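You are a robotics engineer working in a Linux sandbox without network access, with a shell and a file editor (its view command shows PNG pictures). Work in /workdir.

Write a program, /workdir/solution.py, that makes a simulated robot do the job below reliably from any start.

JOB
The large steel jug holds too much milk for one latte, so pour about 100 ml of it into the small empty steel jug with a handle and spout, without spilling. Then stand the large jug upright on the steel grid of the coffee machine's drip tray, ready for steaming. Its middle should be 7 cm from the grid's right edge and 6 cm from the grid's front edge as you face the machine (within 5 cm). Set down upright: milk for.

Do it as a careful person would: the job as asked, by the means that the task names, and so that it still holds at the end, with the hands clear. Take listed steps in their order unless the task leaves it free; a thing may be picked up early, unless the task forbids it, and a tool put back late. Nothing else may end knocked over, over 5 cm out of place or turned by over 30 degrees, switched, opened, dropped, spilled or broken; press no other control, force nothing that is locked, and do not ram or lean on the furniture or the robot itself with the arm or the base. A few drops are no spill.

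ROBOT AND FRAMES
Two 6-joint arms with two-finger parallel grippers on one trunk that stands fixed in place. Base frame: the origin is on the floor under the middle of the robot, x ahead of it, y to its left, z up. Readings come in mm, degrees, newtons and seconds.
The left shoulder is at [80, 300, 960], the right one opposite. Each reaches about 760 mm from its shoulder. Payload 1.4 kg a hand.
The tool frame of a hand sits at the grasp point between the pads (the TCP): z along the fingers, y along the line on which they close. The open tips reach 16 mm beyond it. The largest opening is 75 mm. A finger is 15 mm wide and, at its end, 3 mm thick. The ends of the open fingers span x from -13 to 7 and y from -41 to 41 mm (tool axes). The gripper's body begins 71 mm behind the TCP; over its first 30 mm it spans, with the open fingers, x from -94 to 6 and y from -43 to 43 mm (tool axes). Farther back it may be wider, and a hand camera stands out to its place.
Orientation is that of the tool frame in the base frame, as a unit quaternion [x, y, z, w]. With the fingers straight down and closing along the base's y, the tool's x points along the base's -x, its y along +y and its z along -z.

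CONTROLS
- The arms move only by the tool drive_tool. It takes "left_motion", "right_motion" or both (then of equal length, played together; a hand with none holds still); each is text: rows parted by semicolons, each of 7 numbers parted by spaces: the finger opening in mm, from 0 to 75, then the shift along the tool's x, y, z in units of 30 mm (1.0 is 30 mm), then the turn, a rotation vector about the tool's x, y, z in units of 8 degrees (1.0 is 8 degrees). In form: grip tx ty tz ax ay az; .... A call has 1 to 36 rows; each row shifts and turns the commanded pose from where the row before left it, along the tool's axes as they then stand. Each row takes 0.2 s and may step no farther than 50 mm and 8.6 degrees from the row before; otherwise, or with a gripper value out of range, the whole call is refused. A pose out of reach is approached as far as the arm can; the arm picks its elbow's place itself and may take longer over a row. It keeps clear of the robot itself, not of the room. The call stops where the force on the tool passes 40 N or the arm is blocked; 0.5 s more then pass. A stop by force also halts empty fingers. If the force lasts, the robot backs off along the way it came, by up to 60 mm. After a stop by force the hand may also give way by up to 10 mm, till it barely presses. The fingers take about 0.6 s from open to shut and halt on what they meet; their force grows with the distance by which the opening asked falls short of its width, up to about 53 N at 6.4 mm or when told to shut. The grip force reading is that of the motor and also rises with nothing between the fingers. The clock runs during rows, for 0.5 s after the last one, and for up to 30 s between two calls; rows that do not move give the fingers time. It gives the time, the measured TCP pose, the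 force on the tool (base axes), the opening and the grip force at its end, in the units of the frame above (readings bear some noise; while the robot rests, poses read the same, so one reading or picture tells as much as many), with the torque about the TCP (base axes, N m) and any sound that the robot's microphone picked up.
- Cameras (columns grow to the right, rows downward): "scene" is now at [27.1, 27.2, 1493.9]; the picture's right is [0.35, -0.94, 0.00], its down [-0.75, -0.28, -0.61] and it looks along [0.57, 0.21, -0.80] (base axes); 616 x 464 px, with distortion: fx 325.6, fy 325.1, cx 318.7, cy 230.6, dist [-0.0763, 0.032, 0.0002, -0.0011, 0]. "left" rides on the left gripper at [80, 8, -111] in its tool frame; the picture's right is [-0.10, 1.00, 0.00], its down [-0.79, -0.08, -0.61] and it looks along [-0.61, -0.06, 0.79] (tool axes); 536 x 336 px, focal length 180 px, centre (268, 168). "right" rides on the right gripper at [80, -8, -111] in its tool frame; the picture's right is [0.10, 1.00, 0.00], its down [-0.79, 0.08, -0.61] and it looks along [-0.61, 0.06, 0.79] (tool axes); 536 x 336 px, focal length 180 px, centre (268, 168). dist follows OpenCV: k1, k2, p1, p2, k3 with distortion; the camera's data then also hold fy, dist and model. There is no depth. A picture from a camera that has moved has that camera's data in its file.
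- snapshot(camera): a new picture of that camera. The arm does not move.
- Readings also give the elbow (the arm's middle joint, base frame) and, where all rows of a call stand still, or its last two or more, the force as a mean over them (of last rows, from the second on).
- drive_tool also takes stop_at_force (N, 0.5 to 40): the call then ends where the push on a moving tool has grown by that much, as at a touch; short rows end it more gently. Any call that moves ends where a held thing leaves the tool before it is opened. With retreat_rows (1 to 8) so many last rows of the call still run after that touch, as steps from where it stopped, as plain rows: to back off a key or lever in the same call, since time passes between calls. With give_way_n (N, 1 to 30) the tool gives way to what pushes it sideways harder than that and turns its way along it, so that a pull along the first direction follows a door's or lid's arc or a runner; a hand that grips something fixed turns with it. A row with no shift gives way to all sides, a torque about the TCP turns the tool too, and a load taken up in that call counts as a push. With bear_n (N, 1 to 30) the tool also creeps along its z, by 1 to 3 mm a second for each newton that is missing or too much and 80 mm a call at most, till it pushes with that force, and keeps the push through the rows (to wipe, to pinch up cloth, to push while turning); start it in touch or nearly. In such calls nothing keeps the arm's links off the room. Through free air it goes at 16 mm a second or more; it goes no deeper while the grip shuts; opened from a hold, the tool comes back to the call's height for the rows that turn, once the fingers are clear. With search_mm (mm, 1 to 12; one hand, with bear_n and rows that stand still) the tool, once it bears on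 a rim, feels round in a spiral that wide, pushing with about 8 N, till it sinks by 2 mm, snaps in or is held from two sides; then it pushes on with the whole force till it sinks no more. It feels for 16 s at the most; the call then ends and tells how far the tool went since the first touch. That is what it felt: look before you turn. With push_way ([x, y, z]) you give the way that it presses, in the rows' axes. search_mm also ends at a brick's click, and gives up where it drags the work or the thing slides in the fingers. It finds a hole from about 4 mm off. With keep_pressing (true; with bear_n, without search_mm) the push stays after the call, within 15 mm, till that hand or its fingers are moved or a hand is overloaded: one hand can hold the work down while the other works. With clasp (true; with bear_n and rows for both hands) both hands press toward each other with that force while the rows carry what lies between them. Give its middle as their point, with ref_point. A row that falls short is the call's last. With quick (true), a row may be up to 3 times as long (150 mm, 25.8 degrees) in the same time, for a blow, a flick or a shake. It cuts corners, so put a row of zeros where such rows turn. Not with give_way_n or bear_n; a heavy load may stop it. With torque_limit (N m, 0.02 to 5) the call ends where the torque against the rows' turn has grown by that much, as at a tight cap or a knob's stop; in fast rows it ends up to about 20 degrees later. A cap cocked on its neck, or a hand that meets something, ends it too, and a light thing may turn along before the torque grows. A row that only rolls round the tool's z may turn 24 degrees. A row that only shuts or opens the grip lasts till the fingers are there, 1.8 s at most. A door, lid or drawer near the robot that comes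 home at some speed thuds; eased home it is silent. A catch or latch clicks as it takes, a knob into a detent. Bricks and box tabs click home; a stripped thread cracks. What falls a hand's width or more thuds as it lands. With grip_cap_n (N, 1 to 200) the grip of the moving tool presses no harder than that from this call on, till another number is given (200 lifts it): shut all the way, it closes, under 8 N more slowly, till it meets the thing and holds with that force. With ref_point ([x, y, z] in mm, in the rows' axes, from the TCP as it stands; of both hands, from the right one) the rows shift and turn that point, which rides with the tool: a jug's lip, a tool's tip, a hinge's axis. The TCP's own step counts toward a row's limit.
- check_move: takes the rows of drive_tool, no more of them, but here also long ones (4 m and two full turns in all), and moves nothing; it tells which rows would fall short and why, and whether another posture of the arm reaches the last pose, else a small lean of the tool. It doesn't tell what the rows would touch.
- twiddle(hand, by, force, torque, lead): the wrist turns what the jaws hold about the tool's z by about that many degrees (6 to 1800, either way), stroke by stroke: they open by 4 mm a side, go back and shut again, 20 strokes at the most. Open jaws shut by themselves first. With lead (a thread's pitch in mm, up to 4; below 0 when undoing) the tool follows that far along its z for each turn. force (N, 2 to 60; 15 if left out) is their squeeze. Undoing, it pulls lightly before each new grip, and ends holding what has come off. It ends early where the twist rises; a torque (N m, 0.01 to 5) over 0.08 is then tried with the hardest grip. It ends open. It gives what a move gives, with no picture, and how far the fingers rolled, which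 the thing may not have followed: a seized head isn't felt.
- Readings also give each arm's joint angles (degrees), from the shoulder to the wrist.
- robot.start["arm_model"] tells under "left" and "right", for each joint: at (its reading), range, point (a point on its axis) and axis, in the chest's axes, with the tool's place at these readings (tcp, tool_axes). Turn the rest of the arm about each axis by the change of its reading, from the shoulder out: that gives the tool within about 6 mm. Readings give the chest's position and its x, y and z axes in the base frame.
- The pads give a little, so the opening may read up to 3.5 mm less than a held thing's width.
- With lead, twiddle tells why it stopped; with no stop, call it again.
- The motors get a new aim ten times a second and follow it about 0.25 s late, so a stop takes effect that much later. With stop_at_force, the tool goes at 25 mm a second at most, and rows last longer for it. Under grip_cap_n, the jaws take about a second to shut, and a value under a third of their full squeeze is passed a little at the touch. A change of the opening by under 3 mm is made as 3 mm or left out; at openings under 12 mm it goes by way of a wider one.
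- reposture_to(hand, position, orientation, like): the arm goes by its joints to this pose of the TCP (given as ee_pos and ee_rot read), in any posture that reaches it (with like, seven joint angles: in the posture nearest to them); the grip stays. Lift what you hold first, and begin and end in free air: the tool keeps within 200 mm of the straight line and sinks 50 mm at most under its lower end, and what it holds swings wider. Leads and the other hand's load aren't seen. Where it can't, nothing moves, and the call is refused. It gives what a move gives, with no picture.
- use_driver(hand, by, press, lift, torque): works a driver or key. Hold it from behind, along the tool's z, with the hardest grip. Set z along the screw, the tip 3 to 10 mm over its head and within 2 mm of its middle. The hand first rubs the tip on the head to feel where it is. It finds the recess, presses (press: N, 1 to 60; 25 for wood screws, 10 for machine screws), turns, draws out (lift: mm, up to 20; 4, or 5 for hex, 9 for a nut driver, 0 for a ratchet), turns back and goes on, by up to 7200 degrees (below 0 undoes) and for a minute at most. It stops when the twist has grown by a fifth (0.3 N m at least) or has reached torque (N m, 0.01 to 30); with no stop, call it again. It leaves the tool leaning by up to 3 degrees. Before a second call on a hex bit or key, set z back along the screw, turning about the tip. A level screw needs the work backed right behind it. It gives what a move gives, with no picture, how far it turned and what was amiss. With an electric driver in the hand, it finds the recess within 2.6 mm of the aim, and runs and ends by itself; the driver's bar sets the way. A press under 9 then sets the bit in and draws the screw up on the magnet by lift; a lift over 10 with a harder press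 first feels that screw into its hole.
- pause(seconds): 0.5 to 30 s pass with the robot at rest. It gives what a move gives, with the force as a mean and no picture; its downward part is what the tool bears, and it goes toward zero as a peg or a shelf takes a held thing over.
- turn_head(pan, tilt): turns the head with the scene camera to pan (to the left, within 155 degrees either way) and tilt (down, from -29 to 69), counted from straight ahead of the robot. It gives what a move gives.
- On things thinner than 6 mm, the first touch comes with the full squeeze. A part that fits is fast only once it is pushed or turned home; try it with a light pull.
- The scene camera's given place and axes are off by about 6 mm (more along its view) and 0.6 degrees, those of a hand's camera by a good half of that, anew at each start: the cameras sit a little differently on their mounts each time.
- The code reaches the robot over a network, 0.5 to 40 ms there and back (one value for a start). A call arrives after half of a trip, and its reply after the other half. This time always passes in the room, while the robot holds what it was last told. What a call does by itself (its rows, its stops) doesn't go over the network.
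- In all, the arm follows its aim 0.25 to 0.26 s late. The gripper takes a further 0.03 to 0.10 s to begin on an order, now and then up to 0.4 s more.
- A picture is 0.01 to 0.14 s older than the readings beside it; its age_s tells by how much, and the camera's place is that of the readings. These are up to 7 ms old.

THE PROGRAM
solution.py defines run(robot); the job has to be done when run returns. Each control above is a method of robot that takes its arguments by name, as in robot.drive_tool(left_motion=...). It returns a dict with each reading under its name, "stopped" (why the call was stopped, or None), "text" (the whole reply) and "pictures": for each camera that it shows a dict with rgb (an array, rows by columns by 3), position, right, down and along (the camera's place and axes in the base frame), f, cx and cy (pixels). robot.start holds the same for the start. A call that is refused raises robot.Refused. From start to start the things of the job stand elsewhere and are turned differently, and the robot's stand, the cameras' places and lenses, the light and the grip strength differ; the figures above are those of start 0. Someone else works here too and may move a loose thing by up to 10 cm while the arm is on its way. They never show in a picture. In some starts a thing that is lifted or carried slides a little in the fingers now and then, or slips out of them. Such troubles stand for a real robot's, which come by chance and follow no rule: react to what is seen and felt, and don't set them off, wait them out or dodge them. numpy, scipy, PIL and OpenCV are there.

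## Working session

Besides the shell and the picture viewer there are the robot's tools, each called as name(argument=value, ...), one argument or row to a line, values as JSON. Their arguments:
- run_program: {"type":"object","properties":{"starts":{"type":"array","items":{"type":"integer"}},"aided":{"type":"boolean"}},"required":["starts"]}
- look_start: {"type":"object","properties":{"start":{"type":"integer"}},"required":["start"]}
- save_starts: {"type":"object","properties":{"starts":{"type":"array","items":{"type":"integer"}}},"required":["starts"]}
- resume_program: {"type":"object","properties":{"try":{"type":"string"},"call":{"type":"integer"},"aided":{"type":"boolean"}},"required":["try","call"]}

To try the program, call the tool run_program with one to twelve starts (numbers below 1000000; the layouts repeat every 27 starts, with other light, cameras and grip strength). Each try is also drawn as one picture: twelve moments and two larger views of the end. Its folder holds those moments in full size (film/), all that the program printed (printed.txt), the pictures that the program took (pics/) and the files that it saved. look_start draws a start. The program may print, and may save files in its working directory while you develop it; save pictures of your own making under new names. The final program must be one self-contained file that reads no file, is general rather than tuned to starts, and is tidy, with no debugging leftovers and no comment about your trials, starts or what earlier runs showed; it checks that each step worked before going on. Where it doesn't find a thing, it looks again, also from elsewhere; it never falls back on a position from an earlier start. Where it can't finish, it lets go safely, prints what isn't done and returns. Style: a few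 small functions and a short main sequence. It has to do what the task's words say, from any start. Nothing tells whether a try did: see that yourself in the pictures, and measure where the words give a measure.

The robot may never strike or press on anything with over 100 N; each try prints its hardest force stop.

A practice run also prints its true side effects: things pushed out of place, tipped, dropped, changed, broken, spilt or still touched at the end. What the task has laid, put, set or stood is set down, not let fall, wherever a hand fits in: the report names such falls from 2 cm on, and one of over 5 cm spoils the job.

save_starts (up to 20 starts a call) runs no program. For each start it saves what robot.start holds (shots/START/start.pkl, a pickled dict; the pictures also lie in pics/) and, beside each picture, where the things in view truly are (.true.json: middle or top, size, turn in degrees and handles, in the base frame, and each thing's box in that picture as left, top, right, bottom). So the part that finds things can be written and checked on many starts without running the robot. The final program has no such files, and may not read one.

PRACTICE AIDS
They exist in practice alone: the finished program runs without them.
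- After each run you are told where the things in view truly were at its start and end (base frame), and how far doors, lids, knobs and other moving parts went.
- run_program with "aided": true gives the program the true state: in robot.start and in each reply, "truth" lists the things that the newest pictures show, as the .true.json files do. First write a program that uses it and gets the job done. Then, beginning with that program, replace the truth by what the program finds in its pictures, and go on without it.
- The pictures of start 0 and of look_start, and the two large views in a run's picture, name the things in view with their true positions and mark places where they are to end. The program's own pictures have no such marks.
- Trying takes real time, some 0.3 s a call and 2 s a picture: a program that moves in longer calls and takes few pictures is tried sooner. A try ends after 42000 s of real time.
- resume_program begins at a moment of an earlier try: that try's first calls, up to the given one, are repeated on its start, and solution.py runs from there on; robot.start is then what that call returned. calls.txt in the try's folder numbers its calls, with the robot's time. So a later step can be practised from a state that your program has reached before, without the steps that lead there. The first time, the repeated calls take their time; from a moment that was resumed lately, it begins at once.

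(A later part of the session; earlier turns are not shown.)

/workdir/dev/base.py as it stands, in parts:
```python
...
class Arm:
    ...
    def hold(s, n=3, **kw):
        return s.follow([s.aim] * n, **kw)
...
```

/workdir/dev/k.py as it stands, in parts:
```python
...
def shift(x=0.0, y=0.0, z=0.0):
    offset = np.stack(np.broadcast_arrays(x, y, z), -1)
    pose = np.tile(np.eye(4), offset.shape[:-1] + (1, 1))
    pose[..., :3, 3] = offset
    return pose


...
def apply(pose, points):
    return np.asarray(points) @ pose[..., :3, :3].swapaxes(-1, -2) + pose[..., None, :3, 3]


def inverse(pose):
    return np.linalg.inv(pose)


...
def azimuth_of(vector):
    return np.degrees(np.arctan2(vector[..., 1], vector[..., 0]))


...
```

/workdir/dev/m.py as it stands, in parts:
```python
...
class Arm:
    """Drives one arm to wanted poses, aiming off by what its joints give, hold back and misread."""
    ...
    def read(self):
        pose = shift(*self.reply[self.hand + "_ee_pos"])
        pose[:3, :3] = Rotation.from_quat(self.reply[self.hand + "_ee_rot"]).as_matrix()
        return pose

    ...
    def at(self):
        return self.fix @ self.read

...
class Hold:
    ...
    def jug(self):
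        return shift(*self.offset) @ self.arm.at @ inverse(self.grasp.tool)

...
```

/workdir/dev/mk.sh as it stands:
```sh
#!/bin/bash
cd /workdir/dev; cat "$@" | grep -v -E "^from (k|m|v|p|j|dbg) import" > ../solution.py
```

```bash
cd /workdir/dev; ls; cat lg.py; cat seq.py; cat x_s.py | head -80; cat xv.sh
```

```text
ab.py
an1.py
an10.py
an11.py
an2.py
an3.py
an4.py
an5.py
an6.py
an7.py
an8.py
an9.py
bak015
bak049
bak076
bak080
base.py
cov.py
cut.py
dbg.py
dr.py
e1.py
e2.py
e3.py
e4.py
e5.py
fin.py
fit0.pkl
fit0.py
fit1.pkl
fit1.py
fr.py
fr2.py
g2.py
gz.py
hf.py
hid.py
hid2.py
hid3.py
hp.py
ih.py
j.py
k.py
kal.py
kin.py
lg.py
m.py
man.py
man2.py
mc.py
mk.sh
mkx.py
mont.py
mot.py
old13
old8
ov.py
p.py
pl.py
po.py
po2.py
po3.py
pr.py
rel.py
rf.py
rob.py
seq.py
ser.py
sl.py
sla.py
sol015.py
sp.py
spy.py
sub.py
sur.py
t.py
v.py
vis0.py
x_dr.py
x_dump.py
x_fin.py
x_gr.py
x_ln.py
x_lo.py
x_s.py
x_s0.py
x_slip.py
x_tmp.py
x_v.py
x_w.py
xv.sh
from t import *
import sys
def events(run):
    L=pickle.load(open(run+'/log.pkl','rb')); fs=sorted(f for f in glob.glob(run+'/pics/*.png') if not os.path.basename(f).startswith('000')); k=-1; last=None; inside=0; tr=None
    for e in L:
        c=e['call']
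        if c=='snapshot': k+=1; tr=e['r'].get('truth')
        elif 'r' in e and 'left_ee_pos' in e['r']: last=e['r']
        if c=='>find_jugs': inside=1
        if c=='<find_jugs': inside=0
        if inside: continue
        yield e,(fs[k] if k>=0 else None),last,tr
def tj(tr,name='milk jug'):
    t=[t for t in tr or [] if t['name']==name]
    return f"true {t[0]['centre']} {t[0]['yaw']} {t[0]['tilt']}" if t else ''
def cen(J): return f"{apply(J,[[10.5,0,55]])[0].round()} {yaw_of(J):.0f} {np.degrees(np.arccos(min(1,J[2,2]/np.linalg.norm(J[:3,2])))):.1f}"
if __name__=='__main__':
  for run in sys.argv[1:]:
    print('==',run); G={}
    for e,f,m,tr in events('../runs/'+run):
        c=e['call']; n=f and os.path.basename(f)[:5]
        if c=='<fit' and e['shape']!='machine_outline': print(n,e['shape'][:4],f"m {e['match']:.2f} d",(mid(e['pose'])-mid(e['guess'])).round(),rv(inverse(e['guess'])@e['pose']).round(),cen(e['pose']),tj(tr) if e['shape'][0]=='b' else '')
        if c=='<find_jugs': print(n,'survey',[f'{cen(J)} m {s:.2f}' for J,s in e['out']],tj(tr))
        if c=='<calibrate': print('   bias',e['hand'],e['bias'],cen(e['jug']),tj(tr))
        if c=='<milk_volume': print(n,'MILK %.0f %.3f'%e['out'])
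        if c=='<plan_grasp': print('plan %.1f'%e['risk'],e['grasp'],e['station'] is not None and cen(e['station']))
        if c=='<tip': print('tip',np.round(e['args'],1),'reached %.1f'%e['reached'])
        if c in('>set_down','>stand_on_grid','>stand_aside'): print(c)
        if c=='drive_tool':
            r=e['r']; h=[k for k in e['kw'] if 'motion' in k][0][:-7]
            if r['stopped'] or any('reach' in k or 'sound' in k for k in r): print('STOP',r['clock'],r['stopped'],[(k,r[k]) for k in r if 'reach' in k or 'sound' in k],r[h+'_ee_pos'],r[h+'_joint angles'])
            rows=e['kw'][h+'_motion'].split(';')
            g=float(rows[0].split()[0])
            if g!=G.get(h,42): G[h]=g; print('shut' if g==0 else 'open',r['clock'],r[h+'_opening'],tj(r.get('truth')))
from t import *
import sys
L=pickle.load(open('../runs/'+sys.argv[1]+'/log.pkl','rb')); n=0; a,b=int(sys.argv[2]),int(sys.argv[3])
for e in L:
    if 'r' not in e:
        if a<=n<=b and e['call'][0]=='>' and e['call']!='>fit': print(e['call'])
        continue
    n+=1
    if not a<=n<=b: continue
    r=e['r']
    if e['call']=='drive_tool':
        h=[k for k in e['kw'] if 'motion' in k][0][:-7]; rows=e['kw'][h+'_motion'].split(';'); T=rd(r,h)
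        t=[t for t in r.get('truth',[]) if t['name']=='milk jug']
        print(n,r['clock'],h[0],len(rows),rows[-1].split()[0][:4],r[h+'_ee_pos'],'z',T[:3,2].round(2),'y',T[:3,1].round(2),'F',r[h+'_contact_force'],r[h+'_opening'],r['stopped'] or '',[(k,r[k]) for k in r if 'reach' in k or 'sound' in k] or '',(t[0]['centre'],t[0]['yaw'],t[0]['tilt']) if t else '')
    else:
        t=[t for t in r.get('truth',[]) if t['name']=='milk jug']
        print(n,e['call'],e['kw'],(t[0]['centre'],t[0]['yaw'],t[0]['tilt']) if t else '')


import pickle
CASES = @P@
def true_jug(r):
    t = [t for t in r.get('truth', []) if t['name'] == 'milk jug'][0]
    return shift(*t['centre'][:2], COUNTER) @ turn(Z, t['yaw']) @ shift(-10.5), t
def run(robot):
    job = Job(robot); survey(job); arm = job.arms['left']; out = []; W = GRASPS[0]
    home = job.jug @ turn(Z, -18)
    def state():
        J, t = true_jug(arm.reply)
        return [arm.reply['left_opening'], *apply(inverse(arm.at), [t['centre']])[0].round(1), (azimuth_of(arm.at[:, 2]) - azimuth_of(J[:, 0]) + 270) % 360 - 180, t['tilt'], *t['centre'], t['yaw']]
    def again(job, arm, grasp):
        arm.go(arm.way_out[0], mm=10); arm.way_out = []; left.append(state())
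        jug = sight_jug(job, arm, arm.at @ shift(4, 0, 66) @ inverse(W.tool), [5, 5, 3, 1.5, 1.5, 5], 30)
        *_, close, pinch = approach(jug @ grasp.aim)
        arm.go(close, mm=7); arm.settle(); return pinch
    left = []
    try:
      for up, lean, g in CASES:
        pick_up(job, W); globals()['home_in'] = again
        rec = [state()]; low = arm.want; arm.way_out = []
        test = shift(z=22) @ low
        test = (raised('left', test[None])[0] if up else test) @ turn(Z, -lean)
        arm.go(test, degrees=4, rest=0); rec.append(state())
        for o in (g, 0):
            arm.reply = robot.drive_tool(left_motion=f'{o} 0 0 0 0 0 0'); rec.append(state())
        j = true_jug(arm.reply)[0]
        back = shift(*home[:3, 3]) @ turn(Z, azimuth_of(home[:, 0]) - rec[0][9]) @ shift(*-(shift(*rec[0][6:8], COUNTER) @ turn(Z, rec[0][9]) @ shift(-10.5))[:3, 3]) @ low
        place = shift(*job.hold.offset) @ back @ inverse(W.tool); place = shift(*place[:2, 3], COUNTER) @ turn(Z, azimuth_of(place[:, 0]))
        _r = arm.release
        def rel(): rec.append(state()); _r()
        arm.release = rel
        if arm.askew: let_loose(job, place)
        else: arm.go(job.hold.tools(shift(z=SKIM) @ place), degrees=4, rest=0); set_down(job, place)
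        del arm.release
        out.append(((up, lean, g), np.array(rec)))
    except Exception as e: print(repr(e))
    pickle.dump((out, left), open('series.pkl', 'wb')); print(len(out))
    job.hold = None; clear_view(job); robot.turn_head(pan=-100, tilt=69)
sed "s/@P@/$1/" ${2:-x_v.py} > x_tmp.py; ./mk.sh k.py v.py p.py m.py j.py x_tmp.py
```

```bash
cd /workdir/runs/080_start117; python -c "
from PIL import Image
a=Image.open('film/10_209s.png');print(a.size)
b=Image.open('pics/103_scene.png')
w,h=a.size
c=Image.new('RGB',(1400,700))
c.paste(a.crop((int(w*.3),int(h*.15),int(w*.6),int(h*.55))).resize((700,700),Image.LANCZOS),(0,0))
c.paste(b.crop((170,90,370,290)).resize((700,700),Image.LANCZOS),(700,0))
c=c.point(lambda v:min(255,int(255*(v/255)**.6)))
c.save('/tmp/a.png')"
```

```text
(640, 400)
```

View /tmp/a.png

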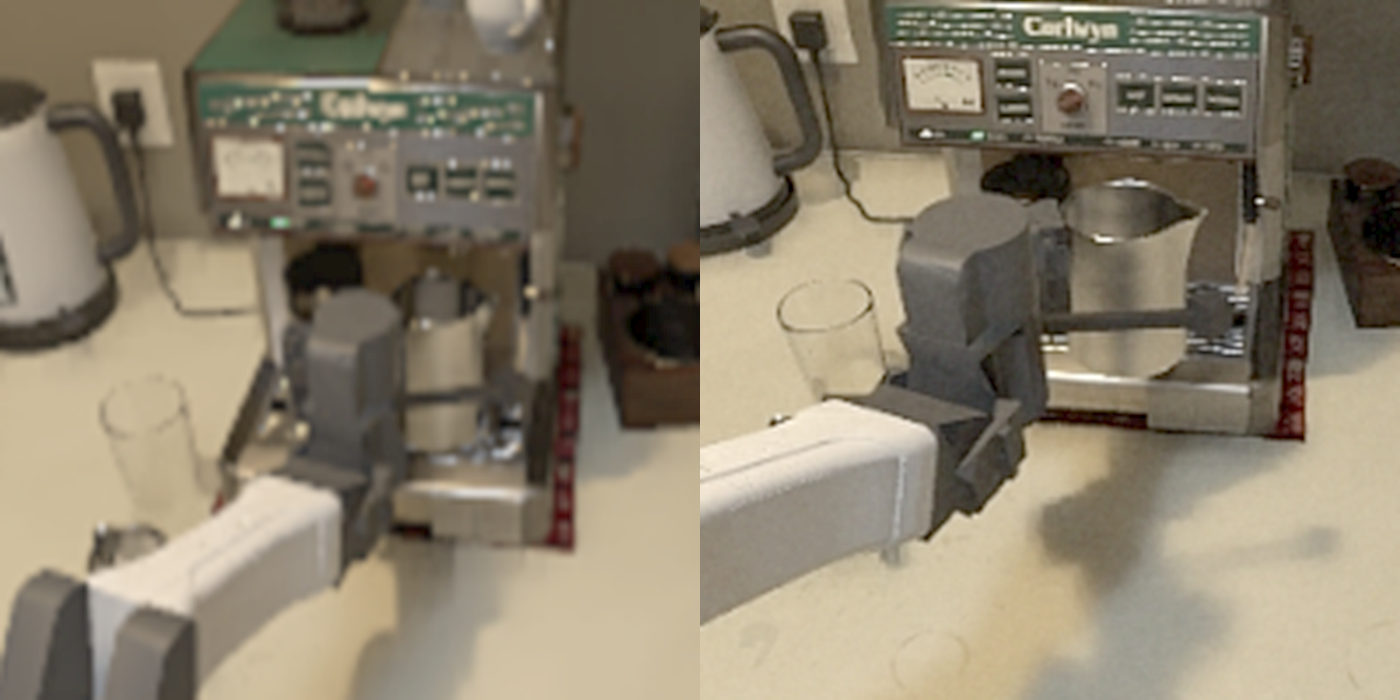

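```bash
cd /workdir/dev; cat > x_r.py <<'E'


np.set_printoptions(suppress=True, linewidth=200, precision=1)
def run(robot):
    def show(r, tag):
        t = [t for t in r.get('truth', []) if t['name'] == 'milk jug']
        T = shift(*r['left_ee_pos']); T[:3, :3] = Rotation.from_quat(r['left_ee_rot']).as_matrix()
        print(tag, r['left_ee_pos'], 'z', (100*T[:3, 2]).round(), 'y', (100*T[:3, 1]).round(), 'F', r['left_contact_force'], r['left_opening'], r['left_finger_force'], r['left_joint angles'], r.get('stopped'))
    def snap():
        for c in ('scene', 'left'):
            r = robot.snapshot(camera=c)
            print([(t['centre'], t['yaw'], t['tilt']) for t in r.get('truth', []) if t['name'] == 'milk jug'])
    show(robot.start, 'start'); snap()
    for i in range(3):
        show(robot.drive_tool(left_motion=';'.join(['42 0 0 -0.289 0 0 0'] * 2)), i); snap()
E
./mk.sh k.py v.py p.py m.py j.py x_r.py
```

```text
(no output)
```

resume_program(
  try="080_start117",
  call=90,
  aided=true,
)

```text
start 117: the program ran to its end; ended at 217 s after 11 calls; force stops 0; side effects: milk jug is still touched; picture: runs/081_start117/film.png
truly, at the start (base frame, mm): milk jug middle [525.0, -37.0, 955.0], turned -20.0 degrees; small milk jug middle [560.0, 351.0, 945.0], turned -125.0 degrees; brewing spot top [792.0, 122.0, 961.0], turned -90.0 degrees; top coffee cabinet drawer middle [555.0, 100.0, 771.0], slid to 0.0 (shut 0.0, open 475.0)
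truly, at the end (base frame, mm): milk jug middle [740.0, 134.0, 1016.0], turned 100.0 degrees; small milk jug middle [560.0, 351.0, 945.0], turned -125.0 degrees; drip grid middle [791.0, 181.0, 959.0], turned -90.0 degrees; dose dial middle [744.0, 181.0, 1176.0], turned to 60.0 degrees (shut 0.0, open 60.0); steam wand middle [758.0, 54.0, 1097.0], turned to -0.0 degrees (shut 0.0, open 45.0); drip tray middle [774.0, 181.0, 935.0], turned -90.0 degrees; grind button middle [746.0, 224.0, 1168.0], slid to -0.0 (shut 0.0, open 2.0); program button middle [749.0, 136.0, 1180.0], slid to -0.0 (shut 0.0, open 2.0); dosing cup middle [808.0, 251.0, 1001.0], turned -90.0 degrees; one-cup button middle [749.0, 105.0, 1180.0], slid to -0.0 (shut 0.0, open 2.0); power button middle [753.0, 224.0, 1192.0], slid to -0.0 (shut 0.0, open 2.0); two-cup button middle [749.0, 74.0, 1180.0], slid to -0.0 (shut 0.0, open 2.0); espresso machine middle [871.0, 181.0, 1080.0], turned -90.0 degrees; steam dial middle [818.0, 24.0, 1185.0], turned to 0.0 degrees (shut 0.0, open 60.0); woven mat middle [877.0, 179.0, 901.0], turned -90.0 degrees; espresso cup middle [835.0, 75.0, 1263.0], turned -150.0 degrees
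truly, parts that move: top coffee cabinet drawer slides from 0 (shut) to 475 (open) mm: 0 at the start, 0 to 0 on the way, 0 at the end; steam wand turns from 0 (shut) to 45 (open) degrees: -0 at the start, -0 to -0 on the way, -0 at the end; two-cup button slides from 0 (shut) to 2 (open) mm: -0 at the start, -0 to -0 on the way, -0 at the end; one-cup button slides from 0 (shut) to 2 (open) mm: -0 at the start, -0 to -0 on the way, -0 at the end; steam dial turns from 0 (shut) to 60 (open) degrees: 0 at the start, 0 to 0 on the way, 0 at the end; program button slides from 0 (shut) to 2 (open) mm: -0 at the start, -0 to -0 on the way, -0 at the end; dose dial turns from 0 (shut) to 60 (open) degrees: 60 at the start, 60 to 60 on the way, 60 at the end; grind button slides from 0 (shut) to 2 (open) mm: -0 at the start, -0 to -0 on the way, -0 at the end
start [759.1, 184.2, 1085.8] z [92. 40.  3.] y [   3.    0. -100.] F [7.2, -1.6, 1.9] 41.7 0.0 [15.0, 51.3, 0.0, 63.3, -26.9, 128.4, 89.1] None
[([768.0, 149.0, 1018.0], 100.0, 2)]
[([768.0, 149.0, 1018.0], 100.0, 2)]
0 [743.2, 178.9, 1086.0] z [92. 40.  3.] y [   3.    0. -100.] F [11.4, -2.1, 1.0] 41.7 0.1 [16.1, 47.6, 0.0, 70.0, -29.9, 129.7, 89.2] None
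[([751.0, 143.0, 1018.0], 100.0, 2)]
[([751.0, 143.0, 1018.0], 100.0, 2)]
1 [727.1, 167.1, 1076.5] z [92. 39.  1.] y [   1.    1. -100.] F [4.0, -1.7, -0.4] 42.0 0.1 [17.6, 44.8, 0.0, 75.8, -31.3, 130.8, 89.2] None
[([740.0, 134.0, 1016.0], 100.0, 0)]
[([740.0, 134.0, 1016.0], 100.0, 0)]
2 [711.8, 159.9, 1061.6] z [92. 39. -2.] y [  -3.    2. -100.] F [11.6, -2.0, -0.5] 42.0 0.0 [18.9, 42.4, 0.0, 81.4, -32.2, 132.0, 89.1] None
[([740.0, 134.0, 1016.0], 100.0, 0)]
[([740.0, 134.0, 1016.0], 100.0, 0)]
```

```bash
cd /workdir/runs/081_start117; ls pics; python -c "
from PIL import Image
import glob
fs=sorted(glob.glob('pics/*left.png'));print(fs)
c=Image.new('RGB',(1608,1008))
for i,f in enumerate(fs[-4:]): c.paste(Image.open(f).resize((804,504)),((i%2)*804,(i//2)*504))
c=c.point(lambda v:min(255,int(255*(v/255)**.7)))
c.save('/tmp/a.png')"
cd /workdir/dev; cat > x_r2.py <<'E'


np.set_printoptions(suppress=True, linewidth=200, precision=1)
_send = Arm.send
def send(self, aims):
    _send(self, aims)
    if TALK:
        r = self.reply; h = self.hand
        t = [(t['centre'], t['yaw'], t['tilt']) for t in r.get('truth', []) if t['name'] == 'milk jug']
        print(r['clock'], 'read', self.read[:3, 3], 'at', self.at[:3, 3], 'want', self.want[:3, 3], 'aim', self.aim[:3, 3], 'trim', self.trim, 'F', r[h + '_contact_force'], r[h + '_opening'], JOB.hold and JOB.hold.jug[:3, 3], t)
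Arm.send = send
TALK = False
_sog = stand_on_grid
def stand_on_grid(job):
    global TALK
    TALK = True; print('offset', job.hold.offset, 'bias', job.hold.arm.bias)
    _sog(job)
E
./mk.sh k.py v.py p.py m.py j.py spy.py x_r2.py
```

```text
116_scene.json
116_scene.png
117_left.json
117_left.png
119_scene.json
119_scene.png
120_left.json
120_left.png
122_scene.json
122_scene.png
123_left.json
123_left.png
125_scene.json
125_scene.png
126_left.json
126_left.png
['pics/117_left.png', 'pics/120_left.png', 'pics/123_left.png', 'pics/126_left.png']
```

View /tmp/a.png

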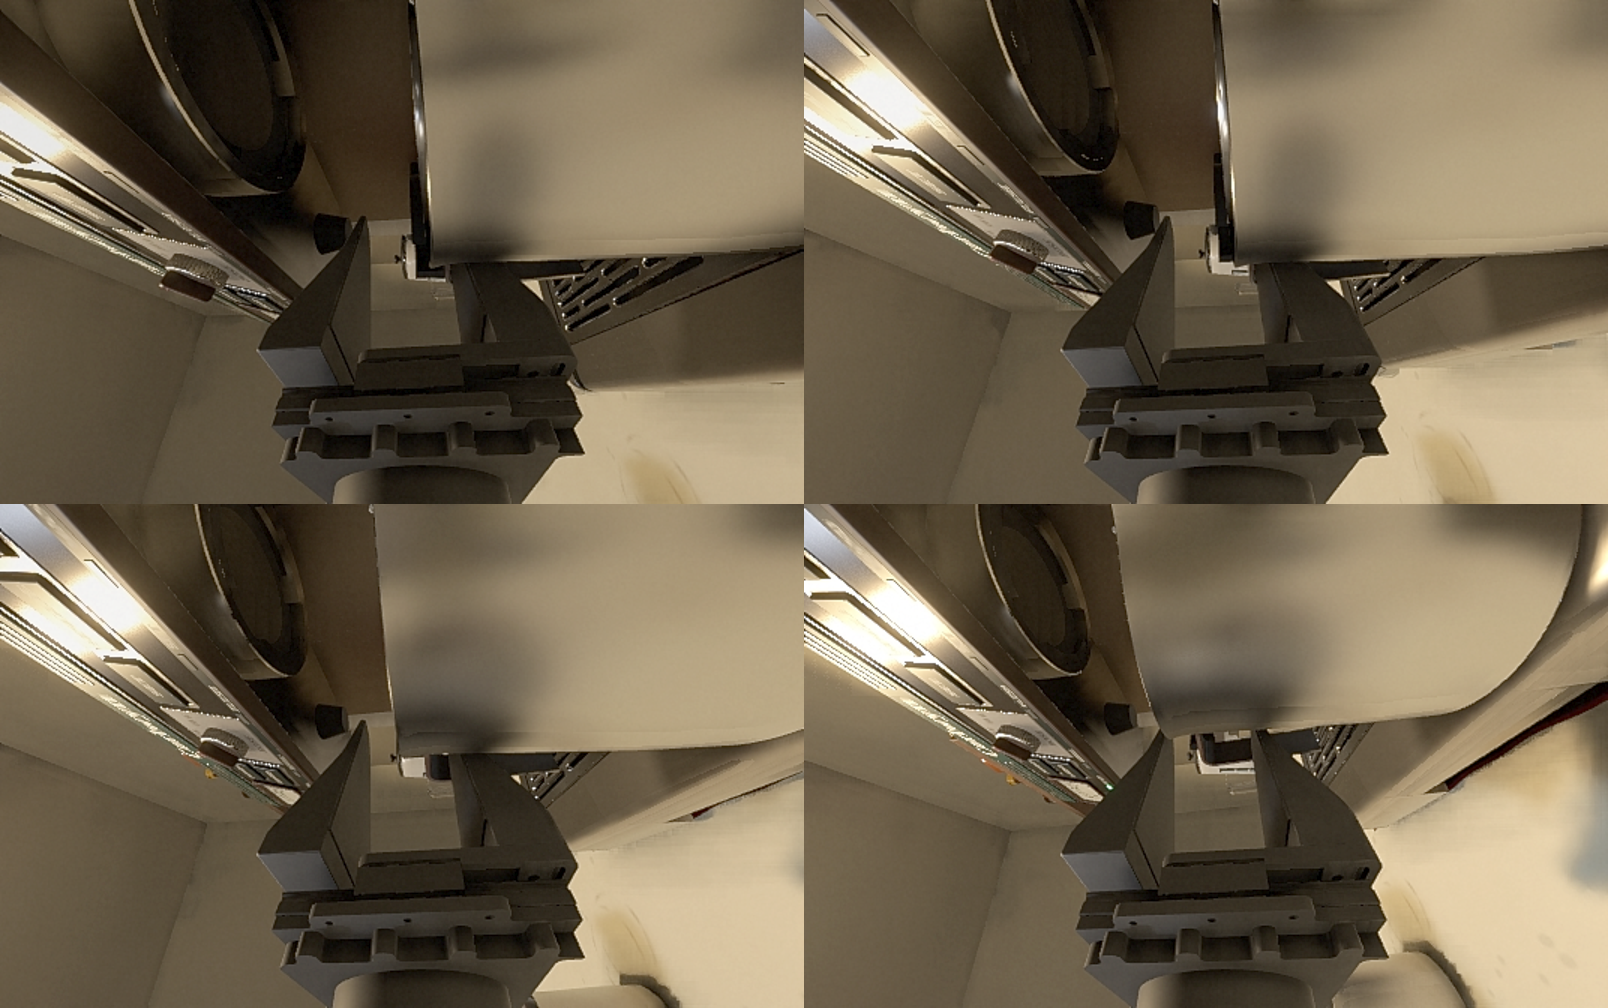

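run_program(
  starts=[117],
  aided=true,
)

```text
start 117: the program ran to its end; ended at 225 s after 95 calls; force stops 0; side effects: none; picture: runs/082_start117/film.png
truly, at the start (base frame, mm): milk jug middle [525.0, -37.0, 955.0], turned -20.0 degrees; small milk jug middle [560.0, 351.0, 945.0], turned -125.0 degrees; brewing spot top [792.0, 122.0, 961.0], turned -90.0 degrees; top coffee cabinet drawer middle [555.0, 100.0, 771.0], slid to 0.0 (shut 0.0, open 475.0)
truly, at the end (base frame, mm): milk jug middle [783.0, 143.0, 1016.0], turned 99.0 degrees; small milk jug middle [560.0, 351.0, 945.0], turned -125.0 degrees
truly, parts that move: top coffee cabinet drawer slides from 0 (shut) to 475 (open) mm: 0 at the start, 0 to 0 on the way, 0 at the end; steam wand turns from 0 (shut) to 45 (open) degrees: -0 at the start, -0 to -0 on the way, -0 at the end; two-cup button slides from 0 (shut) to 2 (open) mm: -0 at the start, -0 to -0 on the way, -0 at the end; one-cup button slides from 0 (shut) to 2 (open) mm: -0 at the start, -0 to -0 on the way, -0 at the end; steam dial turns from 0 (shut) to 60 (open) degrees: 0 at the start, 0 to 0 on the way, 0 at the end; program button slides from 0 (shut) to 2 (open) mm: -0 at the start, -0 to -0 on the way, -0 at the end; dose dial turns from 0 (shut) to 60 (open) degrees: 60 at the start, 60 to 60 on the way, 60 at the end; grind button slides from 0 (shut) to 2 (open) mm: -0 at the start, -0 to -0 on the way, -0 at the end
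 149.0, 1080.0], 96.0, 3)]
196.2 read [ 654.2  183.6 1142.1] at [ 654.8  183.1 1140.5] want [ 654.6  183.8 1142.2] aim [ 645.3  184.9 1204.4] trim [ 0.1 -0.2 -0.6 -0.4  0.  -0.1] F [3.2, -1.0, -5.5] 2.8 [ 646.   131.1 1034.3] [([656.0, 147.0, 1089.0], 96.0, 2)]
198.6 read [ 659.   183.4 1123. ] at [ 659.5  183.  1121.4] want [ 661.1  181.8 1117.2] aim [ 658.8  184.5 1165.5] trim [ 0.1 -0.2 -0.6 -0.4  0.  -0.1] F [-6.5, 2.1, -4.7] 2.8 [ 674.9  132.3 1015.6] [([663.0, 144.0, 1071.0], 100.0, 1)]
202.9 read [ 776.8  182.3 1095.1] at [ 777.4  181.9 1093. ] want [ 781.1  181.8 1087.2] aim [ 775.9  185.5 1142.8] trim [ 0.1 -0.2 -0.6 -0.4  0.  -0.1] F [-10.4, 2.8, -4.7] 2.8 [793.2 131.8 986.9] [([782.0, 144.0, 1042.0], 100.0, 1)]
204.9 read [ 777.4  182.2 1078.1] at [ 777.9  181.8 1076. ] want [ 781.1  181.8 1071.2] aim [ 776.8  185.3 1122.4] trim [ 0.1 -0.2 -0.6 -0.4  0.  -0.1] F [3.7, -1.5, -0.4] 2.8 [793.5 131.7 969.9] [([783.0, 144.0, 1024.0], 100.0, 1)]
208.1 read [ 778.3  182.  1068.2] at [ 778.7  181.6 1066.1] want [ 781.1  181.8 1064.2] aim [ 782.  184. 1067.] trim [ 0.1 -0.2 -0.6 -0.4  0.  -0.1] F [-4.7, 1.0, -0.7] 2.8 [793.7 131.2 960.2] [([783.0, 144.0, 1017.0], 100.0, 1)]
209.2 read [ 777.5  180.5 1067.9] at [ 777.9  180.2 1065.8] want [ 778.7  181.6 1066.1] aim [ 778.3  182.  1068.2] trim [0. 0. 0. 0. 0. 0.] F [6.6, -1.4, 1.4] 2.8 None [([783.0, 144.0, 1017.0], 100.0, 0)]
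211.4 read [ 777.5  180.6 1068.3] at [ 777.9  180.3 1066.2] want [ 778.7  181.6 1066.1] aim [ 778.3  182.  1068.2] trim [0. 0. 0. 0. 0. 0.] F [0.2, 0.6, -0.3] 9.5 None [([783.0, 143.0, 1016.0], 99.0, 0)]
214.0 read [ 763.2  177.  1060.9] at [ 763.6  176.7 1058.9] want [ 764.3  179.5 1071.1] aim [ 761.8  177.6 1077. ] trim [0. 0. 0. 0. 0. 0.] F [7.4, 0.0, -1.3] 41.7 None [([783.0, 143.0, 1016.0], 99.0, 0)]
215.7 read [ 715.4  155.5 1063.5] at [ 715.7  155.2 1061.7] want [ 717.   158.  1071.3] aim [ 714.2  156.5 1076.7] trim [0. 0. 0. 0. 0. 0.] F [11.2, -2.5, -1.1] 41.7 None [([783.0, 143.0, 1016.0], 99.0, 0)]
217.7 read [ 655.4  156.5 1096.4] at [ 655.8  156.1 1094.8] want [ 657.   158.  1101.3] aim [ 653.8  157.  1105.9] trim [0. 0. 0. 0. 0. 0.] F [6.3, -1.6, -0.6] 41.7 None [([783.0, 143.0, 1016.0], 99.0, 0)]
224.8 read [ 220.1  534.5 1135.6] at [ 222.1  534.4 1134. ] want [ 225.  535. 1130.] aim [ 221.1  533.6 1135.7] trim [0. 0. 0. 0. 0. 0.] F [1.3, 0.1, -2.3] 41.7 None [([783.0, 143.0, 1016.0], 99.0, 0)]
Done: about 96 ml are poured, and the large jug stands on the grid.
no peek
```

```bash
cd /workdir/dev; cat fin.py | head -60; cat rel.py | head -40; cat > x_r.py <<'E'


np.set_printoptions(suppress=True, linewidth=200, precision=1)
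_send = Arm.send
def tell(self):
    r = self.reply; h = self.hand
    t = [(t['centre'], t['yaw'], t['tilt']) for t in r.get('truth', []) if t['name'] == 'milk jug']
    print(r['clock'], 'read', self.read[:3, 3], 'z', (100*self.read[:3, 2]).round(), 'x', (100*self.read[2, 0]).round(), 'aim', self.aim[:3, 3], 'F', r[h + '_contact_force'], r[h + '_opening'], r[h + '_finger_force'], t, t and apply(inverse(self.read), [t[0][0]])[0])
def send(self, aims):
    _send(self, aims); tell(self)
Arm.send = send
def run(robot):
    arm = Arm(robot, 'left'); arm.opening = 0; tell(arm)
    @P@
E
sed "s/@P@/arm.release(); arm.go(arm.way_out[0], mm=10, rest=0)/" x_r.py > x_tmp.py; ./mk.sh k.py v.py p.py m.py j.py x_tmp.py
```

```text
from t import *
import sys
T={'108':(777,132,111),'109':(762,-173,-124),'110':(773,147,104),'111':(782,139,85),'116':(774,98,99)}
for k,tr in T.items():
    L=pickle.load(open(f'../runs/078_start{k}/log.pkl','rb')); ff=0
    for e in L:
        if e['call']=='drive_tool':
            h=[k for k in e['kw'] if 'motion' in k][0][:-7]; ff=max(ff,e['r'][h+'_finger_force'])
            if e['r'][h+'_opening']<5: last=e['r']; hh=h
        if e['call']=='<stand_on_grid': tgt=e['target']
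        if e['call']=='<find': tool=e['tool']; off=e['offset']
        if e['call']=='<calibrate': b=e['bias']
    R=rd(last,hh); az=azimuth_of(R[:,2])
    print(k,'grip',ff,'tool az %.0f'%az,'slant by truth %.0f'%((az-tr[2]+90) if hh=='left' else -(az-tr[2]-90)),'seen %.0f'%np.degrees(np.arcsin(tool[0,2])),'target',apply(tgt,[[10.5,0,55]])[0].round(),round(yaw_of(tgt)),'true',tr,'off',off.round(),b.round(1),last[hh+'_joint angles'])
from t import *
import sys
L=pickle.load(open('../runs/'+sys.argv[1]+'/log.pkl','rb')); n=0
for e in L:
    if 'r' not in e: continue
    n+=1; r=e['r']
    if e['call']=='drive_tool':
        h=[k for k in e['kw'] if 'motion' in k][0][:-7]; rows=e['kw'][h+'_motion'].split(';'); T=rd(r,h)
        t=[t for t in r.get('truth',[]) if t['name']=='milk jug']
        if t and float(rows[-1].split()[0])==0:
            t=t[0]; az=azimuth_of(T[:3,2]); c=apply(inverse(T),[t['centre']])[0]
            print(n,r['clock'],len(rows),'az %.0f'%az,'rel yaw %.0f'%((t['yaw']-az+180)%360-180),'tilt',t['tilt'],'read tilt %.1f'%np.degrees(np.arccos(abs(T[2,1]))),'pitch %.1f'%np.degrees(np.arcsin(-T[2,2])),'c',c.round(),r[h+'_opening'],r[h+'_finger_force'],r[h+'_joint angles'])
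```

resume_program(
  try="080_start117",
  call=87,
  aided=true,
)

```text
start 117: the program ran to its end; ended at 216 s after 4 calls; force stops 0; side effects: none; picture: runs/083_start117/film.png
truly, at the start (base frame, mm): milk jug middle [525.0, -37.0, 955.0], turned -20.0 degrees; small milk jug middle [560.0, 351.0, 945.0], turned -125.0 degrees; brewing spot top [792.0, 122.0, 961.0], turned -90.0 degrees; top coffee cabinet drawer middle [555.0, 100.0, 771.0], slid to 0.0 (shut 0.0, open 475.0)
truly, at the end (base frame, mm): milk jug middle [779.0, 147.0, 1016.0], turned 100.0 degrees; small milk jug middle [560.0, 351.0, 945.0], turned -125.0 degrees; drip grid middle [791.0, 181.0, 959.0], turned -90.0 degrees; dose dial middle [744.0, 181.0, 1176.0], turned to 60.0 degrees (shut 0.0, open 60.0); grind button middle [746.0, 224.0, 1168.0], slid to -0.0 (shut 0.0, open 2.0); steam wand middle [758.0, 54.0, 1097.0], turned to -0.0 degrees (shut 0.0, open 45.0); drip tray middle [774.0, 181.0, 935.0], turned -90.0 degrees; program button middle [749.0, 136.0, 1180.0], slid to -0.0 (shut 0.0, open 2.0); dosing cup middle [808.0, 251.0, 1001.0], turned -90.0 degrees; one-cup button middle [749.0, 105.0, 1180.0], slid to -0.0 (shut 0.0, open 2.0); power button middle [753.0, 224.0, 1192.0], slid to -0.0 (shut 0.0, open 2.0); two-cup button middle [749.0, 74.0, 1180.0], slid to -0.0 (shut 0.0, open 2.0); espresso machine middle [871.0, 181.0, 1080.0], turned -90.0 degrees; steam dial middle [818.0, 24.0, 1185.0], turned to 0.0 degrees (shut 0.0, open 60.0); woven mat middle [877.0, 179.0, 901.0], turned -90.0 degrees; espresso cup middle [835.0, 75.0, 1263.0], turned -150.0 degrees
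truly, parts that move: top coffee cabinet drawer slides from 0 (shut) to 475 (open) mm: 0 at the start, 0 to 0 on the way, 0 at the end; steam wand turns from 0 (shut) to 45 (open) degrees: -0 at the start, -0 to -0 on the way, -0 at the end; two-cup button slides from 0 (shut) to 2 (open) mm: -0 at the start, -0 to -0 on the way, -0 at the end; one-cup button slides from 0 (shut) to 2 (open) mm: -0 at the start, -0 to -0 on the way, -0 at the end; steam dial turns from 0 (shut) to 60 (open) degrees: 0 at the start, 0 to 0 on the way, 0 at the end; program button slides from 0 (shut) to 2 (open) mm: -0 at the start, -0 to -0 on the way, -0 at the end; dose dial turns from 0 (shut) to 60 (open) degrees: 60 at the start, 60 to 60 on the way, 60 at the end; grind button slides from 0 (shut) to 2 (open) mm: -0 at the start, -0 to -0 on the way, -0 at the end
208.6 read [ 776.   184.2 1068.2] z [92. 39. -0.] x -3.0 aim [ 776.   184.2 1068.2] F [0.3, -1.5, 1.7] 2.8 58.1 [([781.0, 146.0, 1017.0], 100.0, 1)] [ 38.4  50.2 -10.2]
209.8 read [ 776.   184.2 1068.2] z [92. 39. -0.] x -3.0 aim [ 776.   184.2 1068.2] F [1.5, -1.6, 0.9] 2.8 58.3 [([781.0, 146.0, 1017.0], 100.0, 1)] [ 38.4  50.2 -10.2]
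211.5 read [ 775.9  183.8 1070. ] z [92. 39.  0.] x -2.0 aim [ 776.   184.2 1068.2] F [0.9, -0.4, 0.0] 9.5 0.4 [([781.0, 146.0, 1017.0], 100.0, 0)] [ 38.   52.1 -10.3]
214.1 read [ 764.6  184.6 1064.2] z [92. 39.  1.] x -1.0 aim [ 759.4  180.1 1077.2] F [7.2, -1.2, -0.9] 42.0 0.0 [([779.0, 147.0, 1016.0], 100.0, 0)] [40.6 47.9 -1.9]
215.9 read [ 715.4  164.8 1061.7] z [92. 39. -1.] x -2.0 aim [ 711.3  160.2 1077. ] F [6.2, -2.3, -1.1] 42.0 0.1 [([779.0, 147.0, 1016.0], 100.0, 0)] [42.2 44.4 52. ]
```

```bash
cd /workdir/dev; cat x_dr.py | head -40; cat x_w.py | head -60; cat ser.py; grep -n "def release" -A10 bak076/m.py; for d in ../runs/07[0-7]*; do echo $d; grep "def release" -A9 $d/solution.py | grep -v '"""' | head -8; done | head -120
```

```text
HEIGHTS = @P@
def _run(robot):
    job = Job(robot); survey(job); home = job.jug
    for h in HEIGHTS:
      try:
        g = min(GRASPS[12:], key=lambda g: pick_risk(job.room, g, job.jug))
        pinch_jug(job, g)
        hold, arm = job.hold, job.hold.arm
        def say(tag=''):
            t = [t for t in arm.reply.get('truth', []) if t['name'] == 'milk jug']
            print(tag, arm.reply[arm.hand + '_opening'], *(t and [*map(int, t[0]['centre']), int(t[0]['yaw']), t[0]['tilt']]), end=' |')
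        say(); lift(job, 18); arm.go(shift(z=h - 18) @ arm.want, mm=5); say()
        for o in (16, 16):
            arm.reply = job.robot.drive_tool(**{arm.hand + '_motion': f'{o} 0 0 0 0 0 0'}); say()
        arm.weight = 0.0; arm.opening = OPEN; arm.way_out = [shift(z=40) @ arm.want]; job.hold = None
        print(); survey(job)
      except Setback as e: print(e); return
def tr(r):
    return [(t['centre'],t['yaw'],t['tilt']) for t in r.get('truth',[]) if t['name']=='milk jug']
def show(r,h='left'):
    print(r['clock'],r[h+'_ee_pos'],r[h+'_opening'],r[h+'_finger_force'],tr(r),[r[k] for k in r if 'sound' in k])
def run(robot):
    show(robot.start); robot.snapshot(camera='left'); robot.snapshot(camera='scene')
    import pickle
    L=[e for e in pickle.loads(ROWS)]
    for rows in L:
        rows=rows.split(';')
        for i in range(0,len(rows),2):
            show(robot.drive_tool(left_motion=';'.join(rows[i:i+2])))
    robot.snapshot(camera='left')
import sys,pickle,numpy as np
for d in sys.argv[1:]:
    out,left=pickle.load(open(d+'/series.pkl','rb')); print(d)
    for k,(c,r) in enumerate(out):
        ang=lambda k: np.degrees(np.arctan2(r[k,2]-r[k,0]/2,r[k,1]-7))
        print(c,'slant %2.0f o%.1f sw%3.0f'%(r[0,4],r[1,0],ang(2)-ang(1)),'tilt',r[:4,5],'BIG' if r[3,0]>8 or abs(r[3,1]-r[1,1])>15 else 'yaw%+3.0f'%(r[4,4]-r[0,4]),'dragged',(np.array(left[k])-r[4])[[6,7,9]] if k<len(left) else '')
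130:    def release(self):
131-        """Takes the spring out of the joints, so that the hand stays where it is, and opens."""
132-        self.stay()
133-        self.follow([self.want], weight=0.0)
134-        self.grip(OPEN)
135-        back = self.want @ shift(z=-62)
136-        self.way_out = [back, shift(z=80) @ back]
137-
138-    def leave(self, weight):
139-        while self.way_out:
140-            self.go(self.way_out.pop(0), mm=10, weight=weight * self.holding, rest=0)
../runs/070_start22
    def release(self):
        self.stay()
        self.follow([self.want], weight=0.0)
        self.grip(OPEN)
        back = self.want @ shift(z=-62)
        self.way_out = [back, shift(z=80) @ back]

    def leave(self, weight):
../runs/070_start6
    def release(self):
        self.stay()
        self.follow([self.want], weight=0.0)
        self.grip(OPEN)
        back = self.want @ shift(z=-62)
        self.way_out = [back, shift(z=80) @ back]

    def leave(self, weight):
../runs/071_start22
    def release(self):
        self.stay()
        self.follow([self.want], weight=0.0)
        self.grip(OPEN)
        back = self.want @ shift(z=-62)
        self.way_out = [back, shift(z=80) @ back]

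    def leave(self, weight):
../runs/071_start49
    def release(self):
        self.stay()
        self.follow([self.want], weight=0.0)
        self.grip(OPEN)
        back = self.want @ shift(z=-62)
        self.way_out = [back, shift(z=80) @ back]

    def leave(self, weight):
../runs/072_start22
    def release(self):
        self.stay()
        self.follow([self.want], weight=0.0)
        self.grip(OPEN)
        back = self.want @ shift(z=-62)
        self.way_out = [back, shift(z=80) @ back]

    def leave(self, weight):
../runs/072_start49
    def release(self):
        self.stay()
        self.follow([self.want], weight=0.0)
        self.grip(OPEN)
        back = self.want @ shift(z=-62)
        self.way_out = [back, shift(z=80) @ back]

    def leave(self, weight):
../runs/073_start22
    def release(self):
        self.stay()
        self.follow([self.want], weight=0.0)
        self.grip(OPEN)
        back = self.want @ shift(z=-62)
        self.way_out = [back, shift(z=80) @ back]

    def leave(self, weight):
../runs/073_start49
    def release(self):
        self.stay()
        self.follow([self.want], weight=0.0)
        self.grip(OPEN)
        back = self.want @ shift(z=-62)
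        self.way_out = [back, shift(z=80) @ back]

    def leave(self, weight):
../runs/073_start76
    def release(self):
        self.stay()
        self.follow([self.want], weight=0.0)
        self.grip(OPEN)
        back = self.want @ shift(z=-62)
        self.way_out = [back, shift(z=80) @ back]

    def leave(self, weight):
../runs/074_start22
    def release(self):
        self.stay()
        self.follow([self.want], weight=0.0)
        self.grip(OPEN)
        back = self.want @ shift(z=-62)
        self.way_out = [back, shift(z=80) @ back]

    def leave(self, weight):
../runs/074_start49
    def release(self):
        self.stay()
        self.follow([self.want], weight=0.0)
        self.grip(OPEN)
        back = self.want @ shift(z=-62)
        self.way_out = [back, shift(z=80) @ back]

    def leave(self, weight):
../runs/074_start76
    def release(self):
        self.stay()
        self.follow([self.want], weight=0.0)
        self.grip(OPEN)
        back = self.want @ shift(z=-62)
        self.way_out = [back, shift(z=80) @ back]

    def leave(self, weight):
../runs/075_start22
    def release(self):
        self.stay()
        self.follow([self.want], weight=0.0)
        self.grip(OPEN)
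        back = self.want @ shift(z=-62)
        self.way_out = [back, shift(z=80) @ back]

    def leave(self, weight):
../runs/075_start49
    def release(self):
        self.stay()
```

```bash
cd /workdir/dev; cat > xr.sh <<'E'
#!/bin/bash
cd /workdir/dev; python - "$1" <<'P'
import sys
s=open('x_r.py').read().replace('@P@',sys.argv[1].strip().replace('\n','\n    '))
open('x_tmp.py','w').write(s)
P
./mk.sh k.py v.py p.py m.py j.py x_tmp.py
E
chmod +x xr.sh
cat > x_r.py <<'E'


np.set_printoptions(suppress=True, linewidth=200, precision=1)
_send = Arm.send
def tell(self):
    r = self.reply; h = self.hand
    t = [(t['centre'], t['yaw'], t['tilt']) for t in r.get('truth', []) if t['name'] == 'milk jug']
    print(r['clock'], 'read', self.read[:3, 3], 'az %.0f pi %.1f ro %.1f' % (azimuth_of(self.read[:, 2]), 57.3 * self.read[2, 2], 57.3 * self.read[2, 0]), 'aim', self.aim[:3, 3].round(), 'F', np.round(r[h + '_contact_force']), r[h + '_opening'], r[h + '_finger_force'], t and [*map(int, t[0][0]), int(t[0][1]), t[0][2]], t and apply(inverse(self.read), [t[0][0]])[0], file=OUT, flush=True)
def send(self, aims):
    _send(self, aims); tell(self)
Arm.send = send
OUT = open('out.txt', 'w')
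def note(*a): print('#', *a, file=OUT)
def run(robot):
    arm = Arm(robot, 'left'); arm.opening = 0; tell(arm); home = arm.want
    @P@
    robot.turn_head(pan=-100, tilt=69)
E
./xr.sh '
for name, moves in [("wait", [np.eye(4)] * 2), ("yaw", [turn(Y, 7.), turn(Y, -7.), np.eye(4)]), ("pitch", [turn(X, 5.), turn(X, -5.), np.eye(4)]), ("roll", [turn(Z, 5.), turn(Z, -5.), np.eye(4)])]:
    note(name); arm.grip(0); arm.grip(OPEN)
    if name == "wait": robot.snapshot(camera="left")
    for m in moves: arm.go(home @ m, degrees=2, rest=1)
'
```

```text
(no output)
```

resume_program(
  try="080_start117",
  call=87,
  aided=true,
)

```text
start 117: the program ran to its end; ended at 244 s after 21 calls; force stops 0; side effects: milk jug is still touched; picture: runs/084_start117/film.png
truly, at the start (base frame, mm): milk jug middle [525.0, -37.0, 955.0], turned -20.0 degrees; small milk jug middle [560.0, 351.0, 945.0], turned -125.0 degrees; brewing spot top [792.0, 122.0, 961.0], turned -90.0 degrees; top coffee cabinet drawer middle [555.0, 100.0, 771.0], slid to 0.0 (shut 0.0, open 475.0)
truly, at the end (base frame, mm): milk jug middle [784.0, 143.0, 1016.0], turned 98.0 degrees; dosing cup middle [808.0, 251.0, 1001.0], turned -90.0 degrees; drip grid middle [791.0, 181.0, 959.0], turned -90.0 degrees; grind button middle [747.0, 225.0, 1168.0], slid to -0.0 (shut 0.0, open 2.0); dose dial middle [744.0, 182.0, 1176.0], turned to 60.0 degrees (shut 0.0, open 60.0); espresso machine middle [871.0, 181.0, 1080.0], turned -90.0 degrees; program button middle [750.0, 137.0, 1180.0], slid to -0.0 (shut 0.0, open 2.0); drip tray middle [775.0, 181.0, 935.0], turned -90.0 degrees; power button middle [753.0, 225.0, 1192.0], slid to -0.0 (shut 0.0, open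 2.0); one-cup button middle [750.0, 106.0, 1180.0], slid to -0.0 (shut 0.0, open 2.0); top coffee cabinet drawer middle [555.0, 100.0, 771.0], slid to 0.0 (shut 0.0, open 475.0)
truly, parts that move: top coffee cabinet drawer slides from 0 (shut) to 475 (open) mm: 0 at the start, 0 to 0 on the way, 0 at the end; grind button slides from 0 (shut) to 2 (open) mm: -0 at the start, -0 to -0 on the way, -0 at the end; dose dial turns from 0 (shut) to 60 (open) degrees: 60 at the start, 60 to 60 on the way, 60 at the end; program button slides from 0 (shut) to 2 (open) mm: -0 at the start, -0 to -0 on the way, -0 at the end; power button slides from 0 (shut) to 2 (open) mm: -0 at the start, -0 to -0 on the way, -0 at the end; steam wand turns from 0 (shut) to 45 (open) degrees: -0 at the start, -0 to -0 on the way, -0 at the end; one-cup button slides from 0 (shut) to 2 (open) mm: -0 at the start, -0 to -0 on the way, -0 at the end; two-cup button slides from 0 (shut) to 2 (open) mm: -0 at the start, -0 to -0 on the way, -0 at the end
```

```bash
cd /workdir/runs; cat $(ls -d 0* | tail -1)/out.txt
```

```text
208.6 read [ 776.   184.2 1068.2] az 23 pi -0.1 ro -1.5 aim [ 776.  184. 1068.] F [ 0. -2.  2.] 2.8 58.1 [781, 146, 1017, 100, 1] [ 38.4  50.2 -10.2]
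# wait
210.2 read [ 776.   184.2 1068.2] az 23 pi -0.1 ro -1.5 aim [ 776.  184. 1068.] F [ 2. -2.  1.] 2.8 58.3 [781, 146, 1017, 100, 1] [ 38.4  50.2 -10.2]
212.9 read [ 774.4  184.2 1085.5] az 23 pi 2.0 ro 0.3 aim [ 776.  184. 1068.] F [-2.  0.  1.] 41.4 0.0 [782, 146, 1018, 100, 2] [ 37.7  67.4 -10.3]
213.9 read [ 774.4  184.2 1085.5] az 23 pi 2.0 ro 0.3 aim [ 776.  184. 1068.] F [-1. -0.  2.] 41.4 0.1 [782, 146, 1018, 100, 2] [ 37.7  67.4 -10.3]
214.9 read [ 774.3  183.6 1083.1] az 23 pi 1.6 ro -0.0 aim [ 776.  184. 1068.] F [-1. -1.  0.] 41.7 0.1 [783, 146, 1016, 101, 0] [38.  66.9 -8.6]
# yaw
216.8 read [ 775.1  183.5 1068.7] az 23 pi -0.5 ro -2.0 aim [ 776.  184. 1068.] F [-2.  1.  0.] 2.8 57.8 [782, 147, 1017, 102, 1] [38.  50.5 -7.5]
218.6 read [ 775.3  183.5 1073. ] az 23 pi 0.2 ro -1.2 aim [ 776.  184. 1068.] F [-3.  1.  1.] 41.7 0.1 [782, 146, 1016, 101, 0] [38.3 56.2 -8.8]
220.1 read [ 777.2  180.4 1074.3] az 15 pi 1.9 ro 0.2 aim [ 775.  187. 1072.] F [ 9. -5.  0.] 41.7 0.1 [780, 141, 1017, 94, 1] [38.6 57.2 -9.4]
222.3 read [ 776.4  183.  1070.3] az 30 pi 0.7 ro -0.5 aim [ 776.  181. 1064.] F [-9.  3.  1.] 41.7 0.0 [783, 142, 1016, 98, 0] [ 39.4  53.8 -15.1]
224.0 read [ 777.2  182.1 1064.8] az 23 pi 0.7 ro -0.5 aim [ 776.  187. 1072.] F [14. -4. -0.] 41.7 0.1 [784, 142, 1016, 98, 0] [40.  48.3 -9.8]
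# pitch
225.7 read [ 777.4  182.8 1067.4] az 22 pi 1.1 ro -0.2 aim [ 776.  187. 1072.] F [ 6. -2.  0.] 2.8 58.1 [784, 142, 1017, 98, 0] [ 40.5  50.  -10.4]
228.9 read [ 777.1  180.2 1068.2] az 22 pi 1.3 ro -0.4 aim [ 776.  187. 1072.] F [ 0. -0.  0.] 41.7 0.0 [784, 142, 1016, 98, 0] [38.3 51.7 -9.2]
230.3 read [ 776.7  181.1 1067.4] az 22 pi 4.8 ro -0.9 aim [ 777.  187. 1060.] F [-2. -1.  2.] 41.7 0.0 [784, 142, 1017, 98, 0] [ 39.8  48.9 -12.1]
232.0 read [ 777.5  183.4 1057.2] az 23 pi -5.2 ro -1.1 aim [ 775.  187. 1077.] F [-2.  0. -2.] 41.7 0.0 [784, 142, 1016, 98, 0] [41.5 41.1 -6.2]
233.4 read [ 776.6  182.5 1056.5] az 22 pi -1.2 ro -1.6 aim [ 776.  187. 1062.] F [ 1. -2.  2.] 41.7 0.4 [784, 142, 1016, 98, 0] [41.4 39.5 -7.7]
# roll
235.3 read [ 776.8  183.4 1066.9] az 23 pi 0.7 ro -0.6 aim [ 776.  187. 1062.] F [ 1. -1.  1.] 2.8 57.8 [784, 142, 1016, 98, 0] [ 41.5  50.4 -10. ]
237.1 read [ 776.7  183.  1070. ] az 23 pi 1.4 ro -0.2 aim [ 776.  187. 1062.] F [-3. -0.  1.] 41.7 0.2 [784, 142, 1016, 98, 0] [ 40.9  53.6 -10.3]
238.4 read [ 777.3  181.3 1065.4] az 22 pi 0.2 ro -5.5 aim [ 776.  187. 1070.] F [-6.  1. -1.] 41.7 0.2 [784, 142, 1016, 98, 0] [43.5 45.4 -8.9]
240.4 read [ 776.5  184.6 1066.3] az 23 pi 0.3 ro 3.9 aim [ 777.  187. 1060.] F [-0. -0.  2.] 41.7 0.0 [784, 142, 1016, 98, 0] [ 38.7  53.  -10.1]
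241.8 read [ 776.7  183.2 1064.3] az 23 pi 0.3 ro -0.6 aim [ 777.  187. 1069.] F [-6.  0. -0.] 41.7 0.1 [784, 142, 1016, 98, 0] [41.3 47.8 -9.4]
```

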